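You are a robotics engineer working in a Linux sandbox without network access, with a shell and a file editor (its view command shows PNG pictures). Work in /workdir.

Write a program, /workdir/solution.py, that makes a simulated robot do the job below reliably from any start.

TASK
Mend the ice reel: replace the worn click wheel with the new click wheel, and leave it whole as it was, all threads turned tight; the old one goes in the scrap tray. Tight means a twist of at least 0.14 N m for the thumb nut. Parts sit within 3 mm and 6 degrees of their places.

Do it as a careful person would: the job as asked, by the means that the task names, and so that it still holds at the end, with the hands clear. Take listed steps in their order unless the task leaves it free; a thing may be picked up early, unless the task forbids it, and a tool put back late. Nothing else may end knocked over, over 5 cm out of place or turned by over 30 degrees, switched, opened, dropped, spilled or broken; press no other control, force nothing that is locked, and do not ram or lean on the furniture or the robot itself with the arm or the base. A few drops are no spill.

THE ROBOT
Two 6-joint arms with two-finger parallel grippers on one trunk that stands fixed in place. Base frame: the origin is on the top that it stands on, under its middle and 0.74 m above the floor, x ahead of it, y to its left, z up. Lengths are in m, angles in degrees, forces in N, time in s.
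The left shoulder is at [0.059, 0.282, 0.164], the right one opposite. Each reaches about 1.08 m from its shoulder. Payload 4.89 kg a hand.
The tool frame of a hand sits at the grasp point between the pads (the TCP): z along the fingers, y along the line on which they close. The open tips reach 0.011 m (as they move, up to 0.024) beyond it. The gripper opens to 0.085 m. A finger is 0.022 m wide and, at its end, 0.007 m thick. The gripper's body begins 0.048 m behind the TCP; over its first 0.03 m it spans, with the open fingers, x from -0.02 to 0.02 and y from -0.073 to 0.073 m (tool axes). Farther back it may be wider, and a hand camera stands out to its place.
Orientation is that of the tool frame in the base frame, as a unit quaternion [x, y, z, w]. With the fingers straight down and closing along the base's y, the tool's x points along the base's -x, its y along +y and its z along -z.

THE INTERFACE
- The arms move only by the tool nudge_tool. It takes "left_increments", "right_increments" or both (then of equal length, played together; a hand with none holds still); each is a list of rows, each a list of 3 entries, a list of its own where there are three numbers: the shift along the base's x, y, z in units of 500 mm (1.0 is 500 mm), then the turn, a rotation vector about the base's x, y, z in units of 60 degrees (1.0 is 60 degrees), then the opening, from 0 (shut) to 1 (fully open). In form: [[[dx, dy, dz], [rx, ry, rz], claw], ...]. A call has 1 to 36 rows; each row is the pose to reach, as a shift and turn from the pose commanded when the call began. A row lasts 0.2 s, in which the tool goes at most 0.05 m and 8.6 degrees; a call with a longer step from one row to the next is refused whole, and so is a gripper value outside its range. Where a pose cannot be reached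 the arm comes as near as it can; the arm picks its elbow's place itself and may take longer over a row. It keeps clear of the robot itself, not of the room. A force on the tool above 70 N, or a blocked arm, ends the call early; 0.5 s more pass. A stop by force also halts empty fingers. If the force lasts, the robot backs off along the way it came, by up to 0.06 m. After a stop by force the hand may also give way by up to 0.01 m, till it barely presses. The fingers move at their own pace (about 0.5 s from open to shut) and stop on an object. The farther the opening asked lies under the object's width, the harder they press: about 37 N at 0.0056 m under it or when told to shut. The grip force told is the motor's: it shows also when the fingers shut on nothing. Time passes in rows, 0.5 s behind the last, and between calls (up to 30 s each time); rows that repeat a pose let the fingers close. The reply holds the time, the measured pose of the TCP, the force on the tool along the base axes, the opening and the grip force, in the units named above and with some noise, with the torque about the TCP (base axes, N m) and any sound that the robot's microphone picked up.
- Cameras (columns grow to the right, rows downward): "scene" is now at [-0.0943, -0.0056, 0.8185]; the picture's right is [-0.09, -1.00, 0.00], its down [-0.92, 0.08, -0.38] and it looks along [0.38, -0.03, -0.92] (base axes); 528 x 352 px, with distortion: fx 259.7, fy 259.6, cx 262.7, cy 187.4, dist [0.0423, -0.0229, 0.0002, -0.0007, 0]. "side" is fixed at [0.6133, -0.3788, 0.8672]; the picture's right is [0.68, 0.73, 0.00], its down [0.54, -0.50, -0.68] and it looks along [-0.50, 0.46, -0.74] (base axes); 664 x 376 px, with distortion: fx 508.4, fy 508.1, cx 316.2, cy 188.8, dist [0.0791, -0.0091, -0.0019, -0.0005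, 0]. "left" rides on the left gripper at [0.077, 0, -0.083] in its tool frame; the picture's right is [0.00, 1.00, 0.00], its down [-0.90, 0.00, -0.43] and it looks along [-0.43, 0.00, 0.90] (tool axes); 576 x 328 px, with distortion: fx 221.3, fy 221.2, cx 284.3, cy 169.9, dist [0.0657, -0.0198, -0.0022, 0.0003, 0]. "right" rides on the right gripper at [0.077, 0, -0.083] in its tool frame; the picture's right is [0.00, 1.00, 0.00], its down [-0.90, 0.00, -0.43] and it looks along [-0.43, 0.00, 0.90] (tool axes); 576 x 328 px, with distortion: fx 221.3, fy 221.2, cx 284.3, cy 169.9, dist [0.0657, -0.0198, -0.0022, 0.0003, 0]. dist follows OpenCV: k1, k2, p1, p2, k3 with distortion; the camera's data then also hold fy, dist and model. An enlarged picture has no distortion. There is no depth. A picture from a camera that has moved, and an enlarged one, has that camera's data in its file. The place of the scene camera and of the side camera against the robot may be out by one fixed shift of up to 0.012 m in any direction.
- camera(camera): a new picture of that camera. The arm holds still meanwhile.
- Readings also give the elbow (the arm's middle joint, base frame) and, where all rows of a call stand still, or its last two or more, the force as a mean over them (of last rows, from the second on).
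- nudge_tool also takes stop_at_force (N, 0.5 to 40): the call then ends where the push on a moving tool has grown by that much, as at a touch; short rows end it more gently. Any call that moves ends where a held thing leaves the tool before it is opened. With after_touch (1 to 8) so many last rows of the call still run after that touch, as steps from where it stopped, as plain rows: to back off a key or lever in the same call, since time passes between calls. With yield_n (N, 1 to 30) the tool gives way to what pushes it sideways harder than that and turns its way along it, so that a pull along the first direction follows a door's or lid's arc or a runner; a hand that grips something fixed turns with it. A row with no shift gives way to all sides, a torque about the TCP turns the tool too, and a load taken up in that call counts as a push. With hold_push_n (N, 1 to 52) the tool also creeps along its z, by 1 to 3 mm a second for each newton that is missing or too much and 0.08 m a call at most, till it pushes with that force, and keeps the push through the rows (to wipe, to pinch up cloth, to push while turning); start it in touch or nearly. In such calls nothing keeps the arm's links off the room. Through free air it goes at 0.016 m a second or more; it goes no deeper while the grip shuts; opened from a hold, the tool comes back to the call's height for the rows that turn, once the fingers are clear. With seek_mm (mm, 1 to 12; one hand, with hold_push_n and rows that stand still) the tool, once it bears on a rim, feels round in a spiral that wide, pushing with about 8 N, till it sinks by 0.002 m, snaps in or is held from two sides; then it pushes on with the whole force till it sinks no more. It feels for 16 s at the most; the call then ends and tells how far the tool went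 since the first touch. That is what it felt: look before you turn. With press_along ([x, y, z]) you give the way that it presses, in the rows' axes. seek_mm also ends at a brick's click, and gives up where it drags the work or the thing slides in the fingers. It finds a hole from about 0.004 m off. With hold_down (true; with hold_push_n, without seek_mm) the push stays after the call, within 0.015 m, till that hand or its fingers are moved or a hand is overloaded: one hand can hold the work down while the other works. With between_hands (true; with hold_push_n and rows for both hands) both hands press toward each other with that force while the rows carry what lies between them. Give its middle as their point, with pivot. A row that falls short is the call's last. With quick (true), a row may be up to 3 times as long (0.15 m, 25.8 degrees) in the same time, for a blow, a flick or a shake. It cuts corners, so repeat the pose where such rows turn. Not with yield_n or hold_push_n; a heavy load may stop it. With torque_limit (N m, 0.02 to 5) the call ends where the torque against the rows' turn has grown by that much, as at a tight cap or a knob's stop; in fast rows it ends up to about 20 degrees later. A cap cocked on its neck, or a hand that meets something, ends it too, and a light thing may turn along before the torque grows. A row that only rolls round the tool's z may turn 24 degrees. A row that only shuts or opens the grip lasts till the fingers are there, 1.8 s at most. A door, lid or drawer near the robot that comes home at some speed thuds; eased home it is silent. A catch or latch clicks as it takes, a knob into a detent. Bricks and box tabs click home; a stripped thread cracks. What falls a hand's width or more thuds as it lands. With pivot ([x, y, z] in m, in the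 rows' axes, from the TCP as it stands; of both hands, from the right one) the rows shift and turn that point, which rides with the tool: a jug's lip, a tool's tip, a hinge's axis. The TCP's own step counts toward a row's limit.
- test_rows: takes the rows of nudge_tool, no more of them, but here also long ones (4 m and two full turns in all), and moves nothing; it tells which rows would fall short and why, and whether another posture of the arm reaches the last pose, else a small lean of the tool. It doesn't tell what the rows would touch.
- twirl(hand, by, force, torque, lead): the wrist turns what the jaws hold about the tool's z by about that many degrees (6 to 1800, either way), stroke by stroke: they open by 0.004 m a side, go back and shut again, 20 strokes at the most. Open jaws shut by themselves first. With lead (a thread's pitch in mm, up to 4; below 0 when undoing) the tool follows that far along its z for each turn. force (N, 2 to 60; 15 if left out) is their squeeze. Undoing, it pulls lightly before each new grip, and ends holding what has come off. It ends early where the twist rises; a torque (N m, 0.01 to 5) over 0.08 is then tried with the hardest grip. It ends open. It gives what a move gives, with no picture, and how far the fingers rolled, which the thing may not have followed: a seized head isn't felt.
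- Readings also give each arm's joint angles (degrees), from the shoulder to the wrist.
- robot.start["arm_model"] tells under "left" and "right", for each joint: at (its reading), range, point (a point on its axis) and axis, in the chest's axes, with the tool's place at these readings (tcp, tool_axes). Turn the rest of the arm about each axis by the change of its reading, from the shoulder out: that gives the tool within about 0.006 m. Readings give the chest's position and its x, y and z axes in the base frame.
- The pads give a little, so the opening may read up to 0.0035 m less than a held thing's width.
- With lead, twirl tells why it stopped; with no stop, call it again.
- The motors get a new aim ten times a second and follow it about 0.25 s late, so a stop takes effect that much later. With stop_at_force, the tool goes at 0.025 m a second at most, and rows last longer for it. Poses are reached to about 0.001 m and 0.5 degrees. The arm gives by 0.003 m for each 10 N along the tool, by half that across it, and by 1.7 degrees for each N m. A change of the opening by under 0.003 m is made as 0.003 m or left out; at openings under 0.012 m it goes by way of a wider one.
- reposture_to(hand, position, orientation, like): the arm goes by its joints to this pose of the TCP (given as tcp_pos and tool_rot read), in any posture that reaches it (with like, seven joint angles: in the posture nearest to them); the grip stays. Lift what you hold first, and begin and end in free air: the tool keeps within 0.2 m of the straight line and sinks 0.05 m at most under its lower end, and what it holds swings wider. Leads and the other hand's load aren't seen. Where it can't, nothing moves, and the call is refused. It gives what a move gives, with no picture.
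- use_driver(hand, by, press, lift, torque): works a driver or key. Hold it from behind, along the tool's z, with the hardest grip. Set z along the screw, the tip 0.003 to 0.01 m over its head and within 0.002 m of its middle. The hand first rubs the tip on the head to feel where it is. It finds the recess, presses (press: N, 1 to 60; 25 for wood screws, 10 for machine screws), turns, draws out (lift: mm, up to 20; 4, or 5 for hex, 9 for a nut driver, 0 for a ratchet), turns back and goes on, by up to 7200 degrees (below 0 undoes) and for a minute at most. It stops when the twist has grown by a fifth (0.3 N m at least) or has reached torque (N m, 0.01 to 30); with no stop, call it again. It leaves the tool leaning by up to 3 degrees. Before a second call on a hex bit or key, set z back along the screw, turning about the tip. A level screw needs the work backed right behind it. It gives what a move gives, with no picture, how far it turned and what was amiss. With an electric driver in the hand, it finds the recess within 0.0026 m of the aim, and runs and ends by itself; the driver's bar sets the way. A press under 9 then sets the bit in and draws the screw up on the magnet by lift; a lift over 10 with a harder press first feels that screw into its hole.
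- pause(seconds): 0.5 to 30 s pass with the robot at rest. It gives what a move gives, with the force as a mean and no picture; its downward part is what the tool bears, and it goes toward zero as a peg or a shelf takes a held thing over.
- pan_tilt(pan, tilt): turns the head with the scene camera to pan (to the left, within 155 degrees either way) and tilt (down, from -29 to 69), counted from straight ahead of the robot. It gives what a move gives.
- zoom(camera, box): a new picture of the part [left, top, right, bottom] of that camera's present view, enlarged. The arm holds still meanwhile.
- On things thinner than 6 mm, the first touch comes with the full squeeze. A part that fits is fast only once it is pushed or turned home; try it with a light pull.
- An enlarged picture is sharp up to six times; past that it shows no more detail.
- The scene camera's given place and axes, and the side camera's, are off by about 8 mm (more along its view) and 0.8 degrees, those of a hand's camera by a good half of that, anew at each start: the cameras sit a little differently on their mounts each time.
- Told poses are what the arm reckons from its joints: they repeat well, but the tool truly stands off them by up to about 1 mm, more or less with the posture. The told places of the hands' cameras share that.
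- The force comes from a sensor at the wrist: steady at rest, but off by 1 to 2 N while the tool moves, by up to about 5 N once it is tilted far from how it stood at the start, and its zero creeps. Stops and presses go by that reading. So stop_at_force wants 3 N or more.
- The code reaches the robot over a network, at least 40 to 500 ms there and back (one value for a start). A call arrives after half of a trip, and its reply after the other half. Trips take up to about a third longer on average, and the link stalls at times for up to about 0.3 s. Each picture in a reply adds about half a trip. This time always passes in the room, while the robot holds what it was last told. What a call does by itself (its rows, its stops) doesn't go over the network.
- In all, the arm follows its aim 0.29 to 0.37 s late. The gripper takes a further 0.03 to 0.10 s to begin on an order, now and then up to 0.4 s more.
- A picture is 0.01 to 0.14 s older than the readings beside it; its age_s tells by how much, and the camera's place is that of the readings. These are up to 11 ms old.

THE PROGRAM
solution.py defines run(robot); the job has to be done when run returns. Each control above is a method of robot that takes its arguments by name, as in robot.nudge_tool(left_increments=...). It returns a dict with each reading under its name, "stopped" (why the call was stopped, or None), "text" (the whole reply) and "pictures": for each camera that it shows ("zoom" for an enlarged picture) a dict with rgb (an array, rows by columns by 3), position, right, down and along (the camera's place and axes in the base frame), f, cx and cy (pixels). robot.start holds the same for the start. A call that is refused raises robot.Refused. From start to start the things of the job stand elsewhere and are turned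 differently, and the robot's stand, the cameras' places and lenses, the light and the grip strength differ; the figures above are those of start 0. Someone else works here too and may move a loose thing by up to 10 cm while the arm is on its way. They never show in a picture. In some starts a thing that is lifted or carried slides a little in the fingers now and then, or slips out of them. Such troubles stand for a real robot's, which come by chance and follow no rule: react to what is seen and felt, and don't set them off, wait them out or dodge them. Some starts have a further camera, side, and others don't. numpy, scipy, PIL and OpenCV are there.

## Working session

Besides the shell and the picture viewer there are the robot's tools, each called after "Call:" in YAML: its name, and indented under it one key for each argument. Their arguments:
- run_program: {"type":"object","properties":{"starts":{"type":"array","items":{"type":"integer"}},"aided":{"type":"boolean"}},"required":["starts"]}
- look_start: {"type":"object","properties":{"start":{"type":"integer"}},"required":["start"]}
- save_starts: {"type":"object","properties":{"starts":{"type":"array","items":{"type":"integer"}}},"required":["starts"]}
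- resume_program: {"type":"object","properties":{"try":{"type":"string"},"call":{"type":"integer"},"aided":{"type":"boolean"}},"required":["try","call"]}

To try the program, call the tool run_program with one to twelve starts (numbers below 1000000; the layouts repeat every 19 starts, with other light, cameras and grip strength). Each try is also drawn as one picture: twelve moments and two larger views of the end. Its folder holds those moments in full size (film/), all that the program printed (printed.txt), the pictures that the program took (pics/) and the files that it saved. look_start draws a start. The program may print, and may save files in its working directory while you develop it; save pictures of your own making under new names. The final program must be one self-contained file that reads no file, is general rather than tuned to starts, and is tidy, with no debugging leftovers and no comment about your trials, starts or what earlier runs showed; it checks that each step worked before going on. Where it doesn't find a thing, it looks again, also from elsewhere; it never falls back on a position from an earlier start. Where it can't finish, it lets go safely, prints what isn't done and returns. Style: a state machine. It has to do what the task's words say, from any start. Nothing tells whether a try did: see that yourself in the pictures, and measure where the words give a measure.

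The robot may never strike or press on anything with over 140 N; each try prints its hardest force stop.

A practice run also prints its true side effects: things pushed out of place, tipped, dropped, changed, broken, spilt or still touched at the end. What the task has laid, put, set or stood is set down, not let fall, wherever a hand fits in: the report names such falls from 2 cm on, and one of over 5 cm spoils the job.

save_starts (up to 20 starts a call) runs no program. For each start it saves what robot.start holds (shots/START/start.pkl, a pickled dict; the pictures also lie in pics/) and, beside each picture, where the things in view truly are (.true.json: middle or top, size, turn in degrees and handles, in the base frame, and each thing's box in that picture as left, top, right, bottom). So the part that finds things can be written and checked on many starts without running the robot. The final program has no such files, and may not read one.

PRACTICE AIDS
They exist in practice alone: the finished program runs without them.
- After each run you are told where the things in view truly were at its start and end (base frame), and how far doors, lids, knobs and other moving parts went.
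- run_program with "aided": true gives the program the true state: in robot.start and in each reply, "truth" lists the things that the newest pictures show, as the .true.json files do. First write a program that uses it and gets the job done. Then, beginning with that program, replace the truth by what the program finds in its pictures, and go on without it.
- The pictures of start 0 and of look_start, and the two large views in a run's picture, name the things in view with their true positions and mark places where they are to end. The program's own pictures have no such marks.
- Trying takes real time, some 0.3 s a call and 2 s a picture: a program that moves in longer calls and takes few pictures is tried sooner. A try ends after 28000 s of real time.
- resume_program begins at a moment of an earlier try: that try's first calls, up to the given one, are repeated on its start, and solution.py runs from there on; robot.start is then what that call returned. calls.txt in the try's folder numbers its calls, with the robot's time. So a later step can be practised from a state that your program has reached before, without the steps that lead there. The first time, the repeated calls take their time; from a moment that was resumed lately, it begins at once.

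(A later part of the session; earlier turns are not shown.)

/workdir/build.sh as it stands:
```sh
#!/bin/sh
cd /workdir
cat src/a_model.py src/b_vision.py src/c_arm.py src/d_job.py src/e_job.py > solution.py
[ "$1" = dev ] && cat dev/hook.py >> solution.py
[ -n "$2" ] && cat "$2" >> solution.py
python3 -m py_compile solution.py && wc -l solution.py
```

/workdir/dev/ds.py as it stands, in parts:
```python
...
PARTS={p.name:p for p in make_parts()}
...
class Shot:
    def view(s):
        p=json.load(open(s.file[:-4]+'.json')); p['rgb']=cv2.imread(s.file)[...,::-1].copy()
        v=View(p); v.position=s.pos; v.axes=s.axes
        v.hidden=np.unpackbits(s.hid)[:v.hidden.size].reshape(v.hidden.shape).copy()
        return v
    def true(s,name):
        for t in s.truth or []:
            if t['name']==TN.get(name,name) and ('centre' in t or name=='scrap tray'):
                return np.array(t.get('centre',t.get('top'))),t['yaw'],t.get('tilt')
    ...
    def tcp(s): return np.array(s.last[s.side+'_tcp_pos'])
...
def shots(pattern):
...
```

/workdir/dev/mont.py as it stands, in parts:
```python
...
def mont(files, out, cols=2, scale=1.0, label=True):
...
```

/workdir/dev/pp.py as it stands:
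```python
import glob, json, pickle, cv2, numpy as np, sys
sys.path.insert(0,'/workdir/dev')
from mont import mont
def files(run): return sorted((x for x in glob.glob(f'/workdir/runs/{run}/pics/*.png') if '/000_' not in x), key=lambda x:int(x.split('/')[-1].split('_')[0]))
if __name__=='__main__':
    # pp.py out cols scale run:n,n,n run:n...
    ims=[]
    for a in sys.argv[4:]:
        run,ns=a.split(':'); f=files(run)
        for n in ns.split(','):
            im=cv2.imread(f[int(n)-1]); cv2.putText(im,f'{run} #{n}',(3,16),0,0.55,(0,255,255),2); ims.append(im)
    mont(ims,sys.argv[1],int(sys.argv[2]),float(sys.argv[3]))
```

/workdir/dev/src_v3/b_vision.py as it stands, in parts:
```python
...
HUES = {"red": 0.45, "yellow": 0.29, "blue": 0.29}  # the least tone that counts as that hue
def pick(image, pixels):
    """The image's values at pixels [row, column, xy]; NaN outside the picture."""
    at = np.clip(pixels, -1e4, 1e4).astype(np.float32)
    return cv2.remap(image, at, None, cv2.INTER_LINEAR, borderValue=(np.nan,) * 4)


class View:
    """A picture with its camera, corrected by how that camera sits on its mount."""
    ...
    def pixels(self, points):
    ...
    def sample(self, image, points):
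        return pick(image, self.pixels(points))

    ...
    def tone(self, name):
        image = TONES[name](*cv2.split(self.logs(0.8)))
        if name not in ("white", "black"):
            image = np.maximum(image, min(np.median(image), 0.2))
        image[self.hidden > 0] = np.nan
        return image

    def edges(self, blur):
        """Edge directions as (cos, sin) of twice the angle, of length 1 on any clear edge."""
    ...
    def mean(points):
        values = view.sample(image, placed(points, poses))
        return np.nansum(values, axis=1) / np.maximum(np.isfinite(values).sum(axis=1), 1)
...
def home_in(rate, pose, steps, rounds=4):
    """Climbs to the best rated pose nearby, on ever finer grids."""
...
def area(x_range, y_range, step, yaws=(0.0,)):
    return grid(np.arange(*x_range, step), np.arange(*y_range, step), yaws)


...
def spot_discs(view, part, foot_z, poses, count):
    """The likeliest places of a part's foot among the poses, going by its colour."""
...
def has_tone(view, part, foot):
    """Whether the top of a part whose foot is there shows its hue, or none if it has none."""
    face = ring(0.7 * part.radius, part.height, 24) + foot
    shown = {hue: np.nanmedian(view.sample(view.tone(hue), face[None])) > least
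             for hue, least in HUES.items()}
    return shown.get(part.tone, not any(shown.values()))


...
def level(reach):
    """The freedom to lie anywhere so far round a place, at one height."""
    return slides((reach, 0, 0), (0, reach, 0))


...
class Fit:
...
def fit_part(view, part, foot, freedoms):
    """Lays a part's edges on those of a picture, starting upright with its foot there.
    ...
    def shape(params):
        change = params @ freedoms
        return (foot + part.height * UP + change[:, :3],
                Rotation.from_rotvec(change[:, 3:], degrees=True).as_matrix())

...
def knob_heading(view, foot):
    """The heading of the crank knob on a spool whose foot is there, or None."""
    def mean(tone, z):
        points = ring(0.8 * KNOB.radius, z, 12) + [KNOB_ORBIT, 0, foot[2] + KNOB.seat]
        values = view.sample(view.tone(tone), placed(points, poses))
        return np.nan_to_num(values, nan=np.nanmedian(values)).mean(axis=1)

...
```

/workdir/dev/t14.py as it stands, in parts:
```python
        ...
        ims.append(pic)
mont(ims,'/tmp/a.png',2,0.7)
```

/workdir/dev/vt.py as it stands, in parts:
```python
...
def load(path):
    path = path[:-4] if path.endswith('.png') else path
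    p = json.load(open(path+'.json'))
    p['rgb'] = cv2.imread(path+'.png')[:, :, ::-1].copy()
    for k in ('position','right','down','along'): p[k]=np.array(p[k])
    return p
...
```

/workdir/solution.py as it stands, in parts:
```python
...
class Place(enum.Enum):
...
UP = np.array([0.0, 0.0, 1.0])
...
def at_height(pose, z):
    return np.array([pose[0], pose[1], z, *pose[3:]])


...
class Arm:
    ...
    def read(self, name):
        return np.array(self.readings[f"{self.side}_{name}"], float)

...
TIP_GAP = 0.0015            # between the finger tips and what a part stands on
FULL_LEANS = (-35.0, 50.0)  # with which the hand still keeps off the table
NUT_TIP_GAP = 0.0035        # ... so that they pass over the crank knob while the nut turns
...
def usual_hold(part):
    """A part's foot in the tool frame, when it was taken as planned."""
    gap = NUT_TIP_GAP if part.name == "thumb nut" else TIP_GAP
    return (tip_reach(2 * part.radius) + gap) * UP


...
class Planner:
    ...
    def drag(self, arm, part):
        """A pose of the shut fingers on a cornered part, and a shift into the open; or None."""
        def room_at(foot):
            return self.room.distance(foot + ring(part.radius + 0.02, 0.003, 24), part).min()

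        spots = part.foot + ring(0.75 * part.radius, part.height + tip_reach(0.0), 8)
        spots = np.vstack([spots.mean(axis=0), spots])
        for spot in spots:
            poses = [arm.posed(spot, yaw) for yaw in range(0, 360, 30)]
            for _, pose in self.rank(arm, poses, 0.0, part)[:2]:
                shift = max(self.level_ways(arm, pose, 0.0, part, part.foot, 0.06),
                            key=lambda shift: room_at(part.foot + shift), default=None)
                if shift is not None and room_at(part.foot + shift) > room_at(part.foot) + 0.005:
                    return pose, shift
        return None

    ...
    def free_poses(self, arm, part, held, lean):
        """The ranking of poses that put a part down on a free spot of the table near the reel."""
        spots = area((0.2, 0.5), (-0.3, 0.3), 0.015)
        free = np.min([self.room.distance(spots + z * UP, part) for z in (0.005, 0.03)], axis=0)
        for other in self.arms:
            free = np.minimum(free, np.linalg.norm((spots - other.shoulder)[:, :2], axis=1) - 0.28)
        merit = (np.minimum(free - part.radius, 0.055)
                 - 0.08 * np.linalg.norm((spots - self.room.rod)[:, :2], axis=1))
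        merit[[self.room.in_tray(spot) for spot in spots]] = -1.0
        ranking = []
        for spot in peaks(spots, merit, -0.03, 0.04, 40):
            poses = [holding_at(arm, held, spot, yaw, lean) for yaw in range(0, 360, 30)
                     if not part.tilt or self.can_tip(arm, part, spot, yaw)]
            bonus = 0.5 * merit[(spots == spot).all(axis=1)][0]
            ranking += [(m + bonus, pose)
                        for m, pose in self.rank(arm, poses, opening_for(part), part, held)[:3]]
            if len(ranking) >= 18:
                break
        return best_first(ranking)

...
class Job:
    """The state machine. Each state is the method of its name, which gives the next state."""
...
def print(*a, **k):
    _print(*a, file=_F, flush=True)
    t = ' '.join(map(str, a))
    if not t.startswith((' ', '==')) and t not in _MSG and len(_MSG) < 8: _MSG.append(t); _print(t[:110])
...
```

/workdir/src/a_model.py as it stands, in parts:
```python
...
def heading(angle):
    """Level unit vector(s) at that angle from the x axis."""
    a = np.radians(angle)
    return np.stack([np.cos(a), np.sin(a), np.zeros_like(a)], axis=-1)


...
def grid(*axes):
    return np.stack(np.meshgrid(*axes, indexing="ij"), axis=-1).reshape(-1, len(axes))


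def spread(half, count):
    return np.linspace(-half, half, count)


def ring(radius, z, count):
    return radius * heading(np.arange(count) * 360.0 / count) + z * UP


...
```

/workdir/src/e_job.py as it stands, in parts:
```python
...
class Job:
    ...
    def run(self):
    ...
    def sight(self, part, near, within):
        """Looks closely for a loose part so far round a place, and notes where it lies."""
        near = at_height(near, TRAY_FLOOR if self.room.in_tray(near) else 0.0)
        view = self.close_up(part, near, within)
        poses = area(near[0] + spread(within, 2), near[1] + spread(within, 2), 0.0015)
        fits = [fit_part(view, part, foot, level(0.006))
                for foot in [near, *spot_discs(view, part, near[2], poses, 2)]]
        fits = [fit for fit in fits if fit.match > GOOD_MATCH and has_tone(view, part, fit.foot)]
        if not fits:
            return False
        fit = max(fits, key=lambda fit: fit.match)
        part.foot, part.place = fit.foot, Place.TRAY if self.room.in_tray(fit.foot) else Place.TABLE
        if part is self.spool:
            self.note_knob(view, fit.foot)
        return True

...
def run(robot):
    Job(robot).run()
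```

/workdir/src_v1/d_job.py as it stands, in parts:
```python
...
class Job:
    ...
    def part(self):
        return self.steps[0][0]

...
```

```bash
cd /workdir && ./build.sh && cat > dev/t23.py <<'E'
import pickle, types, sys, json, multiprocessing as mp, collections, time
exec(open('solution.py').read())
L=json.load(open('/workdir/dev/layouts.json'))
def one(k):
    l=L[k]
    r=types.SimpleNamespace(start=pickle.load(open(f'/workdir/shots/{k}/start.pkl','rb')), Refused=RuntimeError)
    J=Job(r); P=J.planner; room=J.room
    room.rod=np.array(l['rod'],float); room.tray=np.array(l['tray'],float); room.leaflet=np.array(l['leaflet'],float)+[0,0,90]
    for a in J.arms: a.axis=np.array([*room.rod[:2],0.052])
    J.new.foot,J.new.place=np.array([*l['new'][:2],0.]),Place.TABLE
    arm=J.arms[1]
    for p in (J.nut,J.collar):
        pose=P.free_poses(arm,p,usual_hold(p),0)[0][1]; p.foot=at_height(pose,0)[:3]; p.place=Place.TABLE
    out=[]
    J.spool.tilt=90
    for a in J.arms:
        t=time.time()
        R=P.free_poses(a,J.spool,0.04*UP,0); out.append((len(R),round(time.time()-t,1)))
    return k,out
with mp.Pool(2) as p:
    for r in p.map(one,list(L)): print(r,end='; ')
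E
python3 dev/t23.py
```

```text
1776 solution.py
('0', [(15, 2.9), (16, 2.8)]); ('1', [(18, 1.2), (18, 1.4)]); ('2', [(18, 1.7), (1, 1.8)]); ('3', [(19, 1.7), (20, 1.1)]); ('4', [(18, 1.8), (7, 2.4)]); ('5', [(9, 2.6), (20, 1.2)]); ('6', [(18, 1.4), (18, 1.8)]); ('7', [(7, 2.0), (1, 1.5)]); ('8', [(10, 2.8), (7, 2.2)]); ('9', [(3, 1.7), (12, 1.8)]); ('10', [(18, 1.2), (18, 1.1)]); ('11', [(19, 2.2), (18, 1.4)]); ('12', [(18, 1.1), (20, 1.3)]); ('13', [(18, 1.8), (11, 2.6)]); ('14', [(4, 2.4), (12, 2.4)]); ('15', [(18, 2.0), (13, 2.6)]); ('16', [(18, 1.7), (3, 1.9)]); ('17', [(20, 1.4), (20, 1.2)]); ('18', [(18, 2.0), (19, 1.4)]); 
```

```bash
cd /workdir && for v in "s/FULL_LEANS = (-35.0, 50.0)/FULL_LEANS = (-35.0, 40.0)/" "s/for yaw in range(0, 360, 30)\$/for yaw in range(0, 360, 10)/" "s/spots = area((0.2, 0.5), (-0.3, 0.3), 0.015)/spots = area((0.2, 0.6), (-0.5, 0.4), 0.015)/"; do sed "$v" solution.py > /tmp/s.py; cmp -s /tmp/s.py solution.py && echo SAME; sed "s#open('solution.py')#open('/tmp/s.py')#; s/out.append((len(R),round(time.time()-t,1)))/out.append(len(R))/" dev/t23.py > /tmp/t.py; python3 /tmp/t.py | tr -d "'() "; echo; done
```

```text
0,[19,18];1,[18,18];2,[20,8];3,[18,20];4,[18,17];5,[19,18];6,[18,19];7,[10,2];8,[18,14];9,[7,14];10,[18,18];11,[20,19];12,[19,19];13,[20,18];14,[19,18];15,[18,19];16,[19,7];17,[18,18];18,[18,18];
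0,[18,18];1,[18,18];2,[18,5];3,[20,20];4,[18,13];5,[19,18];6,[20,18];7,[9,1];8,[18,14];9,[4,15];10,[18,18];11,[19,18];12,[19,19];13,[18,19];14,[13,19];15,[19,20];16,[18,5];17,[18,20];18,[19,18];
0,[18,18];1,[18,18];2,[18,4];3,[18,20];4,[20,20];5,[20,18];6,[19,19];7,[19,7];8,[20,20];9,[19,18];10,[20,18];11,[18,20];12,[19,18];13,[20,6];14,[18,18];15,[18,20];16,[18,1];17,[20,19];18,[18,20];
```

```bash
cd /workdir && python3 - <<'E'
import sys; sys.path.insert(0,'dev')
from ds import *
f=files('024_start5700'); ims=[]
for x in f:
    n=int(x.split('/')[-1].split('_')[0])
    if n>=198 and 'zoom' in x:
        im=cv2.imread(x); cv2.putText(im,f'{n}',(3,26),0,1.0,(0,255,255),2); ims.append(im)
mont(ims,'/tmp/a.png',6,0.42)
import collections
S=[s for s in shots('0[12]*') if s.zoom]
c=collections.Counter()
for s in S:
    for k in s.calls:
        if k['fn']=='spot_discs': c[(k['a'][0],s.state)]+=1; break
print(c)
E
```

```text
Counter({('thumb nut', 'locate'): 360, ('worn click wheel', 'locate'): 194, ('spool', 'locate'): 128, ('spool', 'grasp'): 117, ('new click wheel', 'grasp'): 114, ('drag collar', 'grasp'): 94, ('new click wheel', 'survey'): 86, ('spool', 'set_aside'): 82, ('thumb nut', 'grasp'): 79, ('worn click wheel', 'inspect'): 79, ('worn click wheel', 'scrap'): 78, ('thumb nut', 'set_aside'): 75, ('drag collar', 'set_aside'): 72, ('drag collar', 'locate'): 43, ('spool', 'survey'): 33, ('new click wheel', 'locate'): 24, ('worn click wheel', 'grasp'): 14, ('new click wheel', 'set_aside'): 13, ('drag collar', 'lift'): 12, ('worn click wheel', 'set_aside'): 7, ('new click wheel', 'fit'): 5, ('spool', 'fit'): 5, ('drag collar', 'fit'): 5, ('thumb nut', 'tighten'): 5, ('thumb nut', 'lift'): 4, ('thumb nut', 'turn_over'): 3, ('drag collar', 'turn_over'): 2, ('spool', 'turn_over'):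 1, ('new click wheel', 'turn_over'): 1})
```

View /tmp/a.png

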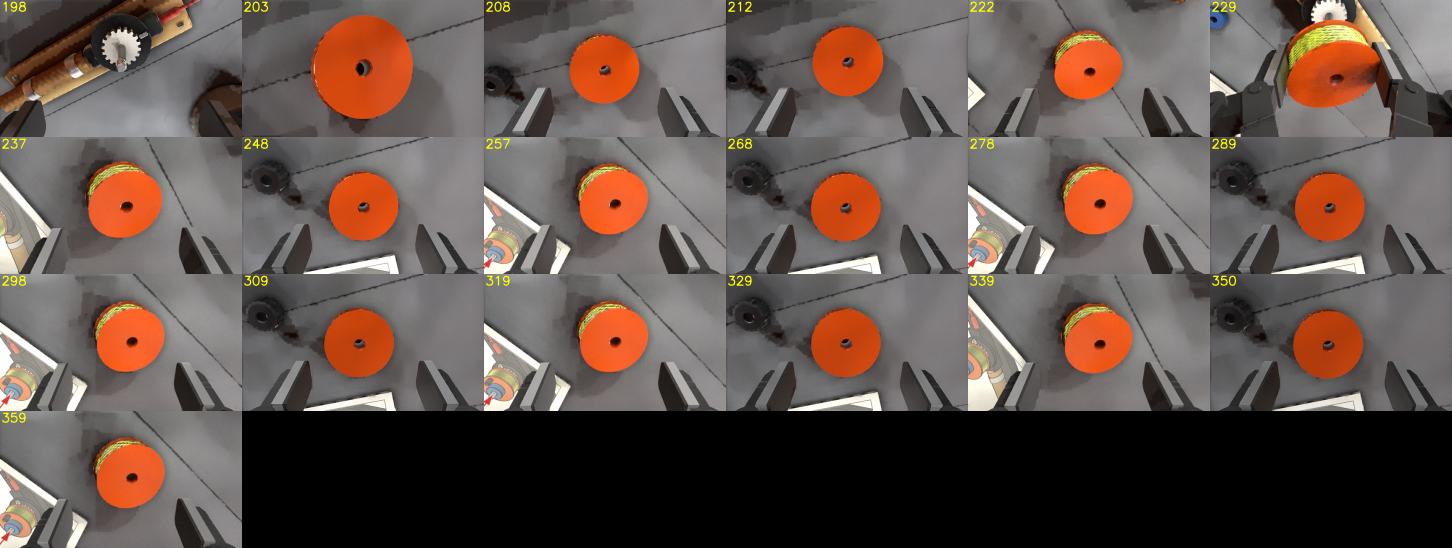

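```bash
cd /workdir && cat > dev/lay.py <<'E'
def resting_height(part, tilt):
    return abs(heading(tilt)[:2]) @ [part.height / 2, part.radius]

def silhouette(view, part, floor, tilt, poses, margin):
    middles = poses * [1, 1, 0] + (floor + resting_height(part, tilt)) * UP
    upright, aslant, _ = heading(tilt)
    axes, sights = upright * UP + aslant * heading(poses[:, 2]), middles - view.position
    across = np.cross(sights, axes)
    across /= np.linalg.norm(across, axis=1, keepdims=True)
    back = np.cross(across, axes) * np.sign((sights * axes).sum(axis=1, keepdims=True))
    radius, half = part.radius + margin, part.height / 2 + margin
    rim = ring(radius, 0.0, 36)
    rim[:, 2] = np.sign(rim[:, 1]) * half
    points = np.vstack([rim, grid([-radius, radius], [0], spread(0.8 * half, 4))])
    return middles[:, None] + points @ np.stack([across, back, axes], axis=1)

def lays(view, part, near, within, M=0.0015):
    image = view.tone("yellow" if part.name == "spool" else part.tone)
    out = []
    for tilt in (0, 90, 166) if part.name == "spool" else (0, 90):
        def rate(poses):
            inside, outside = (view.sample(image, silhouette(view, part, near[2], tilt, poses, m)) for m in (-M, M))
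            return np.nan_to_num(np.clip(inside - outside, -CL, CL)).mean(axis=1)
        poses = area(near[0] + spread(within, 2), near[1] + spread(within, 2), 0.002, {0: [0.], 90: np.arange(0, 180, 15.), 166: np.arange(0, 360, 30.)}[tilt])
        pose = home_in(rate, poses[np.argmax(rate(poses))], (0.0007, 0.0007, 5 * (tilt > 0)), 3)
        out.append((rate(pose[None])[0], tilt, pose))
    return out
CL=0.4
E
cat > dev/t24.py <<'E'
import sys, time; sys.path.insert(0,'dev')
from ds import *
exec(open('dev/lay.py').read())
S=[s for s in shots('025_*') if s.state and s.state.startswith('data') and s.zoom]
for s in S:
    p=PARTS[s.state[5:]]; v=s.view(); t=s.true(p.name)
    # where the picture's middle meets the table
    c=np.array(v.picture['rgb'].shape[1::-1])/2; d=np.array([(c[0]-v.picture['cx'])/v.picture['f'],(c[1]-v.picture['cy'])/v.picture['f'],1])@v.axes
    near=at_height(v.position+d*(p.height-v.position[2])/d[2],0.)
    t0=time.time(); L=lays(v,p,near,0.025); b=max(L,key=lambda l:l[0])
    print(s.run[-4:],s.n,p.name[:6],f'z{s.tcp[2]:.2f}',' '.join(f'{l[0]:.2f}' for l in L),b[1],'OK' if b[1]==90 else 'BAD',f'{b[2][2]:.0f}', t and f'err {np.linalg.norm(b[2][:2]-t[0][:2])*1000:.1f}',end=' | ' if s.n%2 else '\n')
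print(time.time()-t0)
E
python3 dev/t24.py
```

```text
6001 22 thumb  z0.09 0.30 0.39 90 OK 89 err 0.4
6001 23 thumb  z0.09 0.24 0.34 90 OK 100 err 1.1 | 6001 24 thumb  z0.11 0.25 0.33 90 OK 90 err 0.9
6001 26 thumb  z0.26 0.19 0.39 90 OK 92 err 2.4
6001 28 thumb  z0.26 0.24 0.34 90 OK 91 err 0.5
6001 30 thumb  z0.40 0.24 0.32 90 OK 91 err 1.3
6001 34 drag c z0.09 0.27 0.37 90 OK 90 err 1.9
6001 35 drag c z0.09 0.25 0.35 90 OK 86 err 1.8 | 6001 36 drag c z0.11 0.21 0.36 90 OK 94 err 1.7
6001 38 drag c z0.26 0.20 0.34 90 OK 89 err 2.3
6001 40 drag c z0.26 0.16 0.32 90 OK 89 err 1.7
6001 42 drag c z0.40 0.15 0.33 90 OK 89 err 2.2
6006 22 thumb  z0.09 0.28 0.37 90 OK 91 err 1.2
6006 23 thumb  z0.09 0.28 0.39 90 OK 90 err 0.9 | 6006 24 thumb  z0.11 0.27 0.37 90 OK 89 err 1.2
6006 26 thumb  z0.26 0.18 0.34 90 OK 89 err 1.7
6006 28 thumb  z0.26 0.24 0.34 90 OK 89 err 1.1
6006 30 thumb  z0.40 0.23 0.35 90 OK 94 err 0.7
6006 34 drag c z0.09 0.19 0.40 90 OK 90 err 2.0
6006 35 drag c z0.09 0.21 0.40 90 OK 91 err 1.5 | 6006 36 drag c z0.11 0.27 0.38 90 OK 89 err 1.9
6006 38 drag c z0.26 0.19 0.38 90 OK 90 err 3.0
6006 40 drag c z0.26 0.15 0.31 90 OK 96 err 1.3
6006 42 drag c z0.40 0.26 0.37 90 OK 91 err 1.1
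6006 46 spool z0.09 0.16 0.37 0.19 90 OK 89 err 5.9
6006 47 spool z0.09 0.15 0.36 0.17 90 OK 89 err 5.7 | 6006 48 spool z0.11 0.15 0.37 0.21 90 OK 90 err 6.3
6006 50 spool z0.26 0.16 0.35 0.20 90 OK 89 err 5.7
6006 52 spool z0.26 0.20 0.36 0.22 90 OK 89 err 5.8
6006 54 spool z0.40 0.14 0.31 0.15 90 OK 91 err 6.1
6006 61 new cl z0.09 0.18 0.28 90 OK 74 err 1.2 | 6006 62 new cl z0.09 0.21 0.31 90 OK 92 err 0.4
6006 63 new cl z0.11 0.19 0.26 90 OK 85 err 1.2 | 6006 65 new cl z0.26 0.15 0.37 90 OK 91 err 1.1 | 6006 67 new cl z0.26 0.18 0.35 90 OK 86 err 2.7 | 6006 69 new cl z0.40 0.18 0.31 90 OK 91 err 3.4 | 6011 22 thumb  z0.09 0.20 0.33 90 OK 96 err 2.0
6011 23 thumb  z0.09 0.24 0.32 90 OK 94 err 2.1 | 6011 24 thumb  z0.11 0.21 0.38 90 OK 91 err 0.5
6011 26 thumb  z0.26 0.22 0.38 90 OK 90 err 0.4
6011 28 thumb  z0.26 0.17 0.32 90 OK 90 err 1.6
6011 30 thumb  z0.40 0.25 0.32 90 OK 95 err 2.9
6011 34 drag c z0.09 0.24 0.36 90 OK 91 None
6011 35 drag c z0.09 0.16 0.32 90 OK 86 None | 6011 36 drag c z0.11 0.20 0.40 90 OK 92 None
6011 38 drag c z0.26 0.23 0.36 90 OK 85 None
6011 40 drag c z0.26 0.16 0.33 90 OK 90 None
6011 42 drag c z0.40 0.22 0.39 90 OK 95 None
6011 54 spool z0.09 0.15 0.36 0.16 90 OK 89 None
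6011 55 spool z0.09 0.11 0.27 0.16 90 OK 90 None | 6011 56 spool z0.11 0.22 0.38 0.23 90 OK 89 None
6011 58 spool z0.26 0.15 0.34 0.16 90 OK 89 None
6011 60 spool z0.26 0.22 0.36 0.25 90 OK 89 None
6011 62 spool z0.40 0.14 0.36 0.17 90 OK 92 None
0.24713516235351562
```

```bash
cd /workdir && cat > dev/t25.py <<'E'
import sys, time, multiprocessing as mp; sys.path.insert(0,'dev')
from ds import *
exec(open('dev/lay.py').read())
def mid(v,p):
    c=np.array(v.picture['rgb'].shape[1::-1])/2; d=np.array([(c[0]-v.picture['cx'])/v.picture['f'],(c[1]-v.picture['cy'])/v.picture['f'],1])@v.axes
    return at_height(v.position+d*(p.height-v.position[2])/d[2],0.)
J=[]
for s in shots('0[12]*'):
    if not s.zoom or s.run.startswith('025'): continue
    k=[c for c in s.calls if c['fn']=='spot_discs']
    if k: J.append((s,k[0]['a'][0],k[0]['a'][1]))
def one(i):
    s,name,z=J[i]; p=PARTS[name]; v=s.view(); near=at_height(mid(v,p),z)
    within=0.006 if s.state in('locate','survey') else 0.02
    L=lays(v,p,near,within); t=s.true(name)
    fits=[c['r'] for c in s.calls if c['fn']=='fit_part' and c['a'][0]==name and c['r'][3]>0.25]
    tones=[c['r'] for c in s.calls if c['fn']=='has_tone']
    there=bool(t and np.linalg.norm(t[0][:2]-near[:2])<within+0.012 and t[0][2]<0.03)
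    hues=[has_tone(v,p,at_height(l[2],z)) for l in L]
    return dict(run=s.run,n=s.n,name=name,state=s.state,L=L,t=t,there=there,found=any(tones),hues=hues)
with mp.Pool(2) as P: R=P.map(one,range(len(J)),20)
pickle.dump(R,open('/tmp/R.pkl','wb'))
f=files('024_start5700'); p=PARTS['spool']
for x in f:
    n=int(x.split('/')[-1].split('_')[0])
    if n>=203 and 'zoom' in x and n!=229:
        q=json.load(open(x[:-4]+'.json')); q['rgb']=cv2.imread(x)[...,::-1].copy(); v=View(q)
        L=lays(v,p,mid(v,p),0.02); print(n,' '.join(f'{l[0]:.2f}' for l in L),L[2][2].round(3), knob_heading(v,at_height(L[0][2],0)))
E
time python3 dev/t25.py 2>&1 | grep -v Warn | tail -20; python3 - <<'E'
import pickle, numpy as np, collections
R=pickle.load(open('/tmp/R.pkl','rb'))
for name in sorted({r['name'] for r in R}):
    A=[r for r in R if r['name']==name and r['found']]
    d=np.array([[l[0] for l in r['L']] for r in A])
    print(name,len(A),'flat rating pct',np.percentile(d[:,0],[0,1,5,50]).round(2),'edge-flat',np.percentile(d[:,1]-d[:,0],[50,95,99,100]).round(2), 'inv-flat' ,np.percentile(d[:,-1]-d[:,0],[50,95,99,100]).round(2))
    B=[r for r in R if r['name']==name and not r['found'] and not r['there']]
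    if B:
        d=np.array([[l[0] for l in r['L']] for r in B]); print('   absent',len(B),'edge',np.percentile(d[:,1],[50,90,99,100]).round(2),'with edge>flat+.03',np.sort(d[d[:,1]>d[:,0]+0.03,1])[-8:].round(2))
E
```

```text
203 0.39 0.22 0.40 [  0.293   0.232 176.25 ] None
208 0.31 0.30 0.37 [ 0.296  0.231 70.   ] None
212 0.29 0.28 0.37 [ 0.295  0.231 70.   ] None
222 0.35 0.23 0.40 [  0.295   0.231 310.   ] None
237 0.33 0.24 0.40 [  0.33    0.196 -26.25 ] None
248 0.29 0.30 0.36 [ 0.33   0.197 65.   ] None
257 0.33 0.23 0.40 [  0.331   0.197 311.25 ] None
268 0.29 0.30 0.36 [ 0.331  0.196 66.25 ] None
278 0.33 0.23 0.40 [ 0.33   0.195 21.25 ] None
289 0.29 0.31 0.36 [ 0.331  0.197 58.75 ] None
298 0.33 0.24 0.40 [  0.331   0.197 325.   ] None
309 0.29 0.30 0.36 [ 0.331  0.196 63.75 ] None
319 0.32 0.24 0.40 [  0.331   0.197 310.   ] None
329 0.29 0.31 0.35 [  0.33    0.197 243.75 ] None
339 0.34 0.24 0.40 [  0.33    0.196 322.5  ] None
350 0.30 0.30 0.37 [ 0.33   0.195 68.75 ] None
359 0.33 0.25 0.40 [0.331 0.196 6.25 ] None
drag collar 174 flat rating pct [0.33 0.38 0.39 0.4 ] edge-flat [-0.01 -0.    0.02  0.07] inv-flat [-0.01 -0.    0.02  0.07]
   absent 26 edge [0.12 0.31 0.38 0.39] with edge>flat+.03 [0.12 0.12 0.12 0.15 0.31 0.31 0.35 0.39]
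new click wheel 200 flat rating pct [0.2  0.21 0.24 0.31] edge-flat [-0.03  0.04  0.06  0.09] inv-flat [-0.03  0.04  0.06  0.09]
   absent 13 edge [0.22 0.28 0.29 0.29] with edge>flat+.03 [0.09 0.17 0.25 0.27 0.28 0.29]
spool 175 flat rating pct [0.16 0.22 0.29 0.38] edge-flat [-0.13 -0.03 -0.01  0.12] inv-flat [0.   0.09 0.1  0.11]
   absent 82 edge [0.12 0.19 0.26 0.27] with edge>flat+.03 [0.18 0.19 0.19 0.2  0.2  0.21 0.24 0.27]
thumb nut 151 flat rating pct [0.18 0.2  0.29 0.39] edge-flat [-0.    0.05  0.08  0.1 ] inv-flat [-0.    0.05  0.08  0.1 ]
   absent 352 edge [0.25 0.32 0.37 0.39] with edge>flat+.03 [0.37 0.37 0.37 0.37 0.38 0.38 0.38 0.39]
worn click wheel 152 flat rating pct [0.11 0.17 0.19 0.28] edge-flat [-0.03  0.05  0.07  0.07] inv-flat [-0.03  0.05  0.07  0.07]
   absent 196 edge [0.2  0.25 0.3  0.32] with edge>flat+.03 [0.26 0.26 0.26 0.26 0.26 0.27 0.28 0.29]
real	1m44.739s
user	2m58.836s
sys	0m16.261s
```

```bash
cd /workdir && cat >> dev/lay.py <<'E'

def sharpness(view, part, floor, tilt, pose):
    """edge agreement along the outline"""
    a, b = (view.pixels(silhouette(view, part, floor, tilt, pose[None], m)) for m in (-0.0003, 0.0003))
    at = (a + b) / 2
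    p = at[0]; c = p.mean(axis=0); o = np.argsort(np.arctan2(*(p - c).T)); p = p[o]
    along = np.roll(p, -1, 0) - np.roll(p, 1, 0); along /= np.linalg.norm(along, axis=1, keepdims=True) + 1e-9
    seen = np.nan_to_num(pick(view.edges(1.2), p[None]))[0]
    x, y = along.T
    return np.maximum(seen[:, 0] * (y * y - x * x) - seen[:, 1] * 2 * x * y, -0.1).mean()
E
cat > dev/t26.py <<'E'
import sys, time, multiprocessing as mp; sys.path.insert(0,'dev')
from ds import *
exec(open('dev/lay.py').read())
def mid(v,p):
    c=np.array(v.picture['rgb'].shape[1::-1])/2; d=np.array([(c[0]-v.picture['cx'])/v.picture['f'],(c[1]-v.picture['cy'])/v.picture['f'],1])@v.axes
    return at_height(v.position+d*(p.height-v.position[2])/d[2],0.)
J=[]
for s in shots('0[12]*'):
    if not s.zoom: continue
    if s.run.startswith('025'):
        if s.state.startswith('data'): J.append((s,s.state[5:],0.0,True))
        continue
    k=[c for c in s.calls if c['fn']=='spot_discs']
    if k: J.append((s,k[0]['a'][0],k[0]['a'][1],False))
def one(i):
    global CL
    s,name,z,edge=J[i]; p=PARTS[name]; v=s.view(); near=at_height(mid(v,p),z)
    within=0.006 if s.state in('locate','survey') else 0.02
    t=s.true(name)
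    if edge:
        poses = area(near[0] + spread(within, 2), near[1] + spread(within, 2), 0.0015)
        F=[fit_part(v,p,f,level(0.006)) for f in [near,*spot_discs(v,p,0.,poses,2)]]
        m=max([f.match for f in F if has_tone(v,p,f.foot)],default=0); kind='edge'
    else:
        m=max([c['r'][3] for c in s.calls if c['fn']=='fit_part' and c['a'][0]==name]); tones=[c['r'] for c in s.calls if c['fn']=='has_tone']
        there=bool(t and np.linalg.norm(t[0][:2]-near[:2])<within+0.012 and t[0][2]<0.03)
        kind='flat' if any(tones) else 'missed' if there else 'absent'
        if kind!='flat': m=0
    out={}
    for CL,M in ((0.4,0.0015),(9,0.001)):
        L=lays(v,p,near,within,M); out[CL]=[(l[0],sharpness(v,p,z,l[1],l[2])) for l in L]
    return dict(run=s.run,n=s.n,name=name,state=s.state,kind=kind,m=m,out=out,z=s.tcp[2])
with mp.Pool(2) as P: R=P.map(one,range(len(J)),20)
pickle.dump(R,open('/tmp/R.pkl','wb'))
E
time python3 dev/t26.py 2>&1 | grep -v Warn | tail; cat > dev/t27.py <<'E'
import pickle, numpy as np, collections
np.set_printoptions(linewidth=200)
R=pickle.load(open('/tmp/R.pkl','rb'))
for name in sorted({r['name'] for r in R}):
  print(name)
  for kind,q in (('edge',[0,10,50,100]),('flat',[0,2,50,98,100]),('absent',[50,90,99,100])):
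    A=[r for r in R if r['name']==name and r['kind']==kind]
    if not A: continue
    P=lambda x:np.percentile(x,q).round(2)
    o=np.array([r['out'][9][:2] for r in A]); m=np.array([r['m'] for r in A])
    print(f'  {kind:6}',len(A),'m',P(m),'tone',P(o[:,1,0]),'ratio',P(o[:,1,0]/np.maximum(o[:,0,0],0.02)),'sharp',P(o[:,1,1]),'sharp-m',P(o[:,1,1]-m))
E
python3 dev/t27.py
```

```text
Traceback (most recent call last):
  File "/workdir/dev/t26.py", line 33, in <module>
    with mp.Pool(2) as P: R=P.map(one,range(len(J)),20)
                            ~~~~~^^^^^^^^^^^^^^^^^^^^^^
ValueError: max() iterable argument is empty
drag collar
real	3m58.476s
user	6m26.769s
sys	1m14.315s
Traceback (most recent call last):
  File "/workdir/dev/t27.py", line 7, in <module>
    A=[r for r in R if r['name']==name and r['kind']==kind]
                                           ~^^^^^^^^
KeyError: 'kind'
```

```bash
cd /workdir && sed -i "s/if c\['fn'\]=='fit_part' and c\['a'\]\[0\]==name\]);/if c['fn']=='fit_part' and c['a'][0]==name],default=0);/; s/for CL,M in ((0.4,0.0015),(9,0.001))/for CL,M in ((9,0.001),)/" dev/t26.py && time OMP_NUM_THREADS=1 OPENBLAS_NUM_THREADS=1 python3 dev/t26.py 2>&1 | grep -v Warn | tail -3; python3 dev/t27.py
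```

```text
drag collar
  edge   18 m [0.   0.   0.14 0.29] tone [0.4  0.42 0.49 0.64] ratio [1.11 1.47 2.14 3.38] sharp [0.11 0.12 0.22 0.38] sharp-m [-0.08 -0.03  0.07  0.38]
  flat   174 m [0.4  0.44 0.55 0.61 0.62] tone [0.36 0.42 0.56 0.63 0.68] ratio [0.54 0.57 0.7  0.86 1.09] sharp [0.06 0.08 0.18 0.25 0.27] sharp-m [-0.45 -0.43 -0.37 -0.26 -0.22]
  absent 26 m [0. 0. 0. 0.] tone [0.15 0.27 0.75 0.89] ratio [1.73 2.59 2.97 3.04] sharp [0.08 0.18 0.2  0.2 ] sharp-m [0.08 0.18 0.2  0.2 ]
new click wheel
  edge   6 m [0.12 0.13 0.13 0.17] tone [0.39 0.4  0.48 0.84] ratio [1.54 1.57 1.91 2.93] sharp [0.18 0.19 0.25 0.4 ] sharp-m [0.04 0.04 0.12 0.27]
  flat   200 m [0.25 0.45 0.59 0.69 0.73] tone [0.31 0.33 0.45 0.7  0.72] ratio [0.51 0.63 0.88 1.28 1.57] sharp [-0.01  0.    0.08  0.15  0.16] sharp-m [-0.71 -0.66 -0.51 -0.31 -0.16]
  absent 13 m [0. 0. 0. 0.] tone [0.56 0.69 0.71 0.72] ratio [0.92 1.54 1.9  1.95] sharp [0.06 0.12 0.13 0.13] sharp-m [0.06 0.12 0.13 0.13]
spool
  edge   12 m [0.   0.   0.   0.22] tone [0.35 0.37 0.49 0.55] ratio [2.04 2.08 2.47 3.18] sharp [0.19 0.2  0.36 0.44] sharp-m [0.14 0.16 0.32 0.44]
  flat   175 m [0.25 0.28 0.67 0.73 0.73] tone [0.12 0.18 0.39 0.52 0.54] ratio [0.36 0.4  0.54 0.86 1.96] sharp [0.04 0.09 0.21 0.3  0.33] sharp-m [-0.69 -0.55 -0.45 -0.06 -0.05]
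  absent 82 m [0. 0. 0. 0.] tone [0.11 0.27 0.46 0.46] ratio [1.41 3.14 5.28 5.78] sharp [0.1  0.23 0.3  0.34] sharp-m [0.1  0.23 0.3  0.34]
thumb nut
  edge   18 m [0.15 0.17 0.18 0.22] tone [0.31 0.35 0.44 0.57] ratio [1.43 1.57 1.77 2.61] sharp [0.08 0.11 0.16 0.37] sharp-m [-0.1  -0.08 -0.02  0.14]
  flat   151 m [0.29 0.31 0.45 0.51 0.53] tone [0.26 0.33 0.48 0.59 0.83] ratio [0.72 0.72 0.83 1.67 1.84] sharp [0.06 0.09 0.14 0.26 0.35] sharp-m [-0.42 -0.38 -0.3  -0.12 -0.01]
  absent 352 m [0. 0. 0. 0.] tone [0.41 0.58 0.74 0.82] ratio [1.5  2.16 4.9  9.55] sharp [0.12 0.21 0.28 0.4 ] sharp-m [0.12 0.21 0.28 0.4 ]
worn click wheel
  flat   152 m [0.38 0.41 0.48 0.55 0.56] tone [0.12 0.15 0.22 0.3  0.35] ratio [0.69 0.71 0.93 1.31 1.51] sharp [0.02 0.03 0.1  0.19 0.22] sharp-m [-0.51 -0.48 -0.38 -0.26 -0.24]
  absent 196 m [0. 0. 0. 0.] tone [0.18 0.42 0.59 0.6 ] ratio [1.41 2.2  2.83 4.03] sharp [0.14 0.26 0.37 0.46] sharp-m [0.14 0.26 0.37 0.46]
real	2m31.412s
user	4m3.657s
sys	0m45.182s
```

```bash
cd /workdir && python3 - <<'E'
s=open('dev/t26.py').read()
s=s.replace("out[CL]=[(l[0],sharpness(v,p,z,l[1],l[2])) for l in L]","""l=L[1]; im=v.tone('yellow' if name=='spool' else p.tone)
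        out['d']={m:np.subtract(*[v.sample(im,silhouette(v,p,z,90,l[2][None],k))[0] for k in (-m,m)]) for m in (0.0015,0.0025)}; out['r']=[x[0] for x in L]
        core=v.sample(im,silhouette(v,p,z,90,l[2][None],-0.003))[0]; out['core']=np.nanmedian(core); out['med']=np.nanmedian(im)
        out['hues']={h:np.nanmedian(v.sample(v.tone(h),silhouette(v,p,z,90,l[2][None],-0.003))) for h in HUES}""")
s=s.replace("if k: J.append((s,k[0]['a'][0],k[0]['a'][1],False))","if k and not any(c['r'] for c in s.calls if c['fn']=='has_tone'): J.append((s,k[0]['a'][0],k[0]['a'][1],False))")
open('dev/t28.py','w').write(s)
E
OMP_NUM_THREADS=1 OPENBLAS_NUM_THREADS=1 python3 dev/t28.py 2>&1 | grep -v -i -E "Warn|return|out\[|core=" | tail -3; cat > dev/t29.py <<'E'
import pickle, numpy as np, collections
np.set_printoptions(linewidth=200)
R=pickle.load(open('/tmp/R.pkl','rb'))
for name in sorted({r['name'] for r in R}):
  print(name)
  for kind,q in (('edge',[0,10,50]),('absent',[50,90,97,100])):
    A=[r for r in R if r['name']==name and r['kind']==kind]
    if not A: continue
    P=lambda x:np.percentile(np.nan_to_num(x),q).round(2)
    print(f'  {kind:6}',len(A),*[f'm{m} q{k} {P([np.nanpercentile(r["out"]["d"][m],k) for r in A])}' for m in (0.0015,0.0025) for k in (10,25)])
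    if kind=='edge': print('     hues',{h:np.percentile([r['out']['hues'][h] for r in A],[0,100]).round(2).tolist() for h in ('red','yellow','blue')})
E
python3 dev/t29.py 2>/dev/null
```

```text
drag collar
  edge   18 m0.0015 q10 [-0.02 -0.01  0.03] m0.0015 q25 [0.04 0.27 0.42] m0.0025 q10 [-0.01 -0.    0.14] m0.0025 q25 [0.12 0.31 0.45]
     hues {'red': [-0.02, 0.03], 'yellow': [-0.11, -0.04], 'blue': [0.58, 0.91]}
  absent 26 m0.0015 q10 [-0.    0.05  0.27  0.37] m0.0015 q25 [0.   0.13 0.34 0.4 ] m0.0025 q10 [-0.    0.11  0.34  0.38] m0.0025 q25 [0.   0.33 0.38 0.4 ]
new click wheel
  edge   6 m0.0015 q10 [-0.25 -0.25 -0.14] m0.0015 q25 [0.02 0.12 0.29] m0.0025 q10 [-0.31 -0.31 -0.21] m0.0025 q25 [0.11 0.13 0.28]
     hues {'red': [0.05, 0.06], 'yellow': [0.03, 0.04], 'blue': [-0.05, 0.01]}
  absent 13 m0.0015 q10 [-0.09 -0.02 -0.01  0.  ] m0.0015 q25 [-0.02  0.05  0.07  0.08] m0.0025 q10 [-0.1  -0.02 -0.    0.  ] m0.0025 q25 [-0.02  0.19  0.22  0.23]
spool
  edge   12 m0.0015 q10 [0.02 0.04 0.13] m0.0015 q25 [0.05 0.16 0.38] m0.0025 q10 [0.04 0.08 0.21] m0.0025 q25 [0.07 0.25 0.46]
     hues {'red': [0.04, 0.4], 'yellow': [0.23, 0.82], 'blue': [0.0, 0.1]}
  absent 82 m0.0015 q10 [-0.01  0.    0.01  0.29] m0.0015 q25 [0.   0.02 0.06 0.35] m0.0025 q10 [-0.02  0.    0.01  0.31] m0.0025 q25 [0.   0.06 0.14 0.38]
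thumb nut
  edge   18 m0.0015 q10 [-0.07  0.01  0.09] m0.0015 q25 [0.14 0.17 0.26] m0.0025 q10 [-0.1   0.07  0.16] m0.0025 q25 [0.14 0.18 0.34]
     hues {'red': [-0.01, 0.05], 'yellow': [-0.1, -0.01], 'blue': [0.02, 0.14]}
  absent 352 m0.0015 q10 [-0.02  0.05  0.09  0.23] m0.0015 q25 [0.05 0.16 0.31 0.38] m0.0025 q10 [-0.02  0.12  0.23  0.37] m0.0025 q25 [0.09 0.32 0.45 0.64]
worn click wheel
  absent 196 m0.0015 q10 [-0.01  0.01  0.02  0.03] m0.0015 q25 [0.01 0.04 0.07 0.17] m0.0025 q10 [-0.    0.03  0.05  0.17] m0.0025 q25 [0.03 0.09 0.29 0.51]
```

```bash
cd /workdir && python3 - <<'E' 2>/dev/null
import sys; sys.path.insert(0,'dev')
from ds import *
R=pickle.load(open('/tmp/R.pkl','rb'))
A=[r for r in R if r['kind'] in('absent','missed') and np.nanpercentile(r['out']['d'][0.0015],25)>0.12]
import collections
print(collections.Counter((r['name'],r['run'],r['kind']) for r in A))
A.sort(key=lambda r:-np.nanpercentile(r['out']['d'][0.0015],25))
ims=[];seen=collections.Counter()
for r in A:
    seen[r['name'],r['run']]+=1
    if seen[r['name'],r['run']]>5: continue
    im=cv2.imread(files(r['run'])[r['n']-1]); cv2.putText(im,f"{r['run'][-8:]} {r['name'][:5]} {np.nanpercentile(r['out']['d'][0.0015],25):.2f}",(3,30),0,1.1,(0,255,255),3); ims.append(im)
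mont(ims[:35],'/tmp/a.png',7,0.36)
E
```

```text
Counter({('thumb nut', '016_start1169', 'absent'): 62, ('thumb nut', '016_start1163', 'absent'): 13, ('drag collar', '011_start5', 'missed'): 6, ('thumb nut', '016_start1169', 'missed'): 5, ('drag collar', '016_start1167', 'missed'): 4, ('drag collar', '011_start5', 'absent'): 3, ('thumb nut', '011_start0', 'missed'): 2, ('drag collar', '011_start0', 'missed'): 2, ('thumb nut', '011_start11', 'missed'): 2, ('drag collar', '011_start11', 'missed'): 2, ('thumb nut', '011_start5', 'missed'): 2, ('thumb nut', '011_start7', 'missed'): 2, ('drag collar', '011_start7', 'missed'): 2, ('thumb nut', '011_start9', 'missed'): 2, ('drag collar', '011_start9', 'missed'): 2, ('worn click wheel', '016_start1175', 'absent'): 2, ('new click wheel', '011_start0', 'missed'): 1, ('new click wheel', '011_start1', 'missed'): 1, ('thumb nut', '011_start1', 'missed'): 1, ('drag collar', '011_start1', 'missed'): 1, ('spool', '011_start11', 'absent'): 1, ('worn click wheel', '011_start11', 'missed'): 1, ('thumb nut', '011_start11', 'absent'): 1, ('worn click wheel', '011_start5', 'missed'): 1, ('new click wheel', '011_start7', 'missed'): 1, ('worn click wheel', '011_start7', 'missed'): 1, ('thumb nut', '011_start7', 'absent'): 1, ('new click wheel', '011_start9', 'missed'): 1, ('thumb nut', '014_start17', 'absent'): 1, ('new click wheel', '016_start1160', 'missed'): 1, ('spool', '016_start1173', 'absent'): 1})
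```

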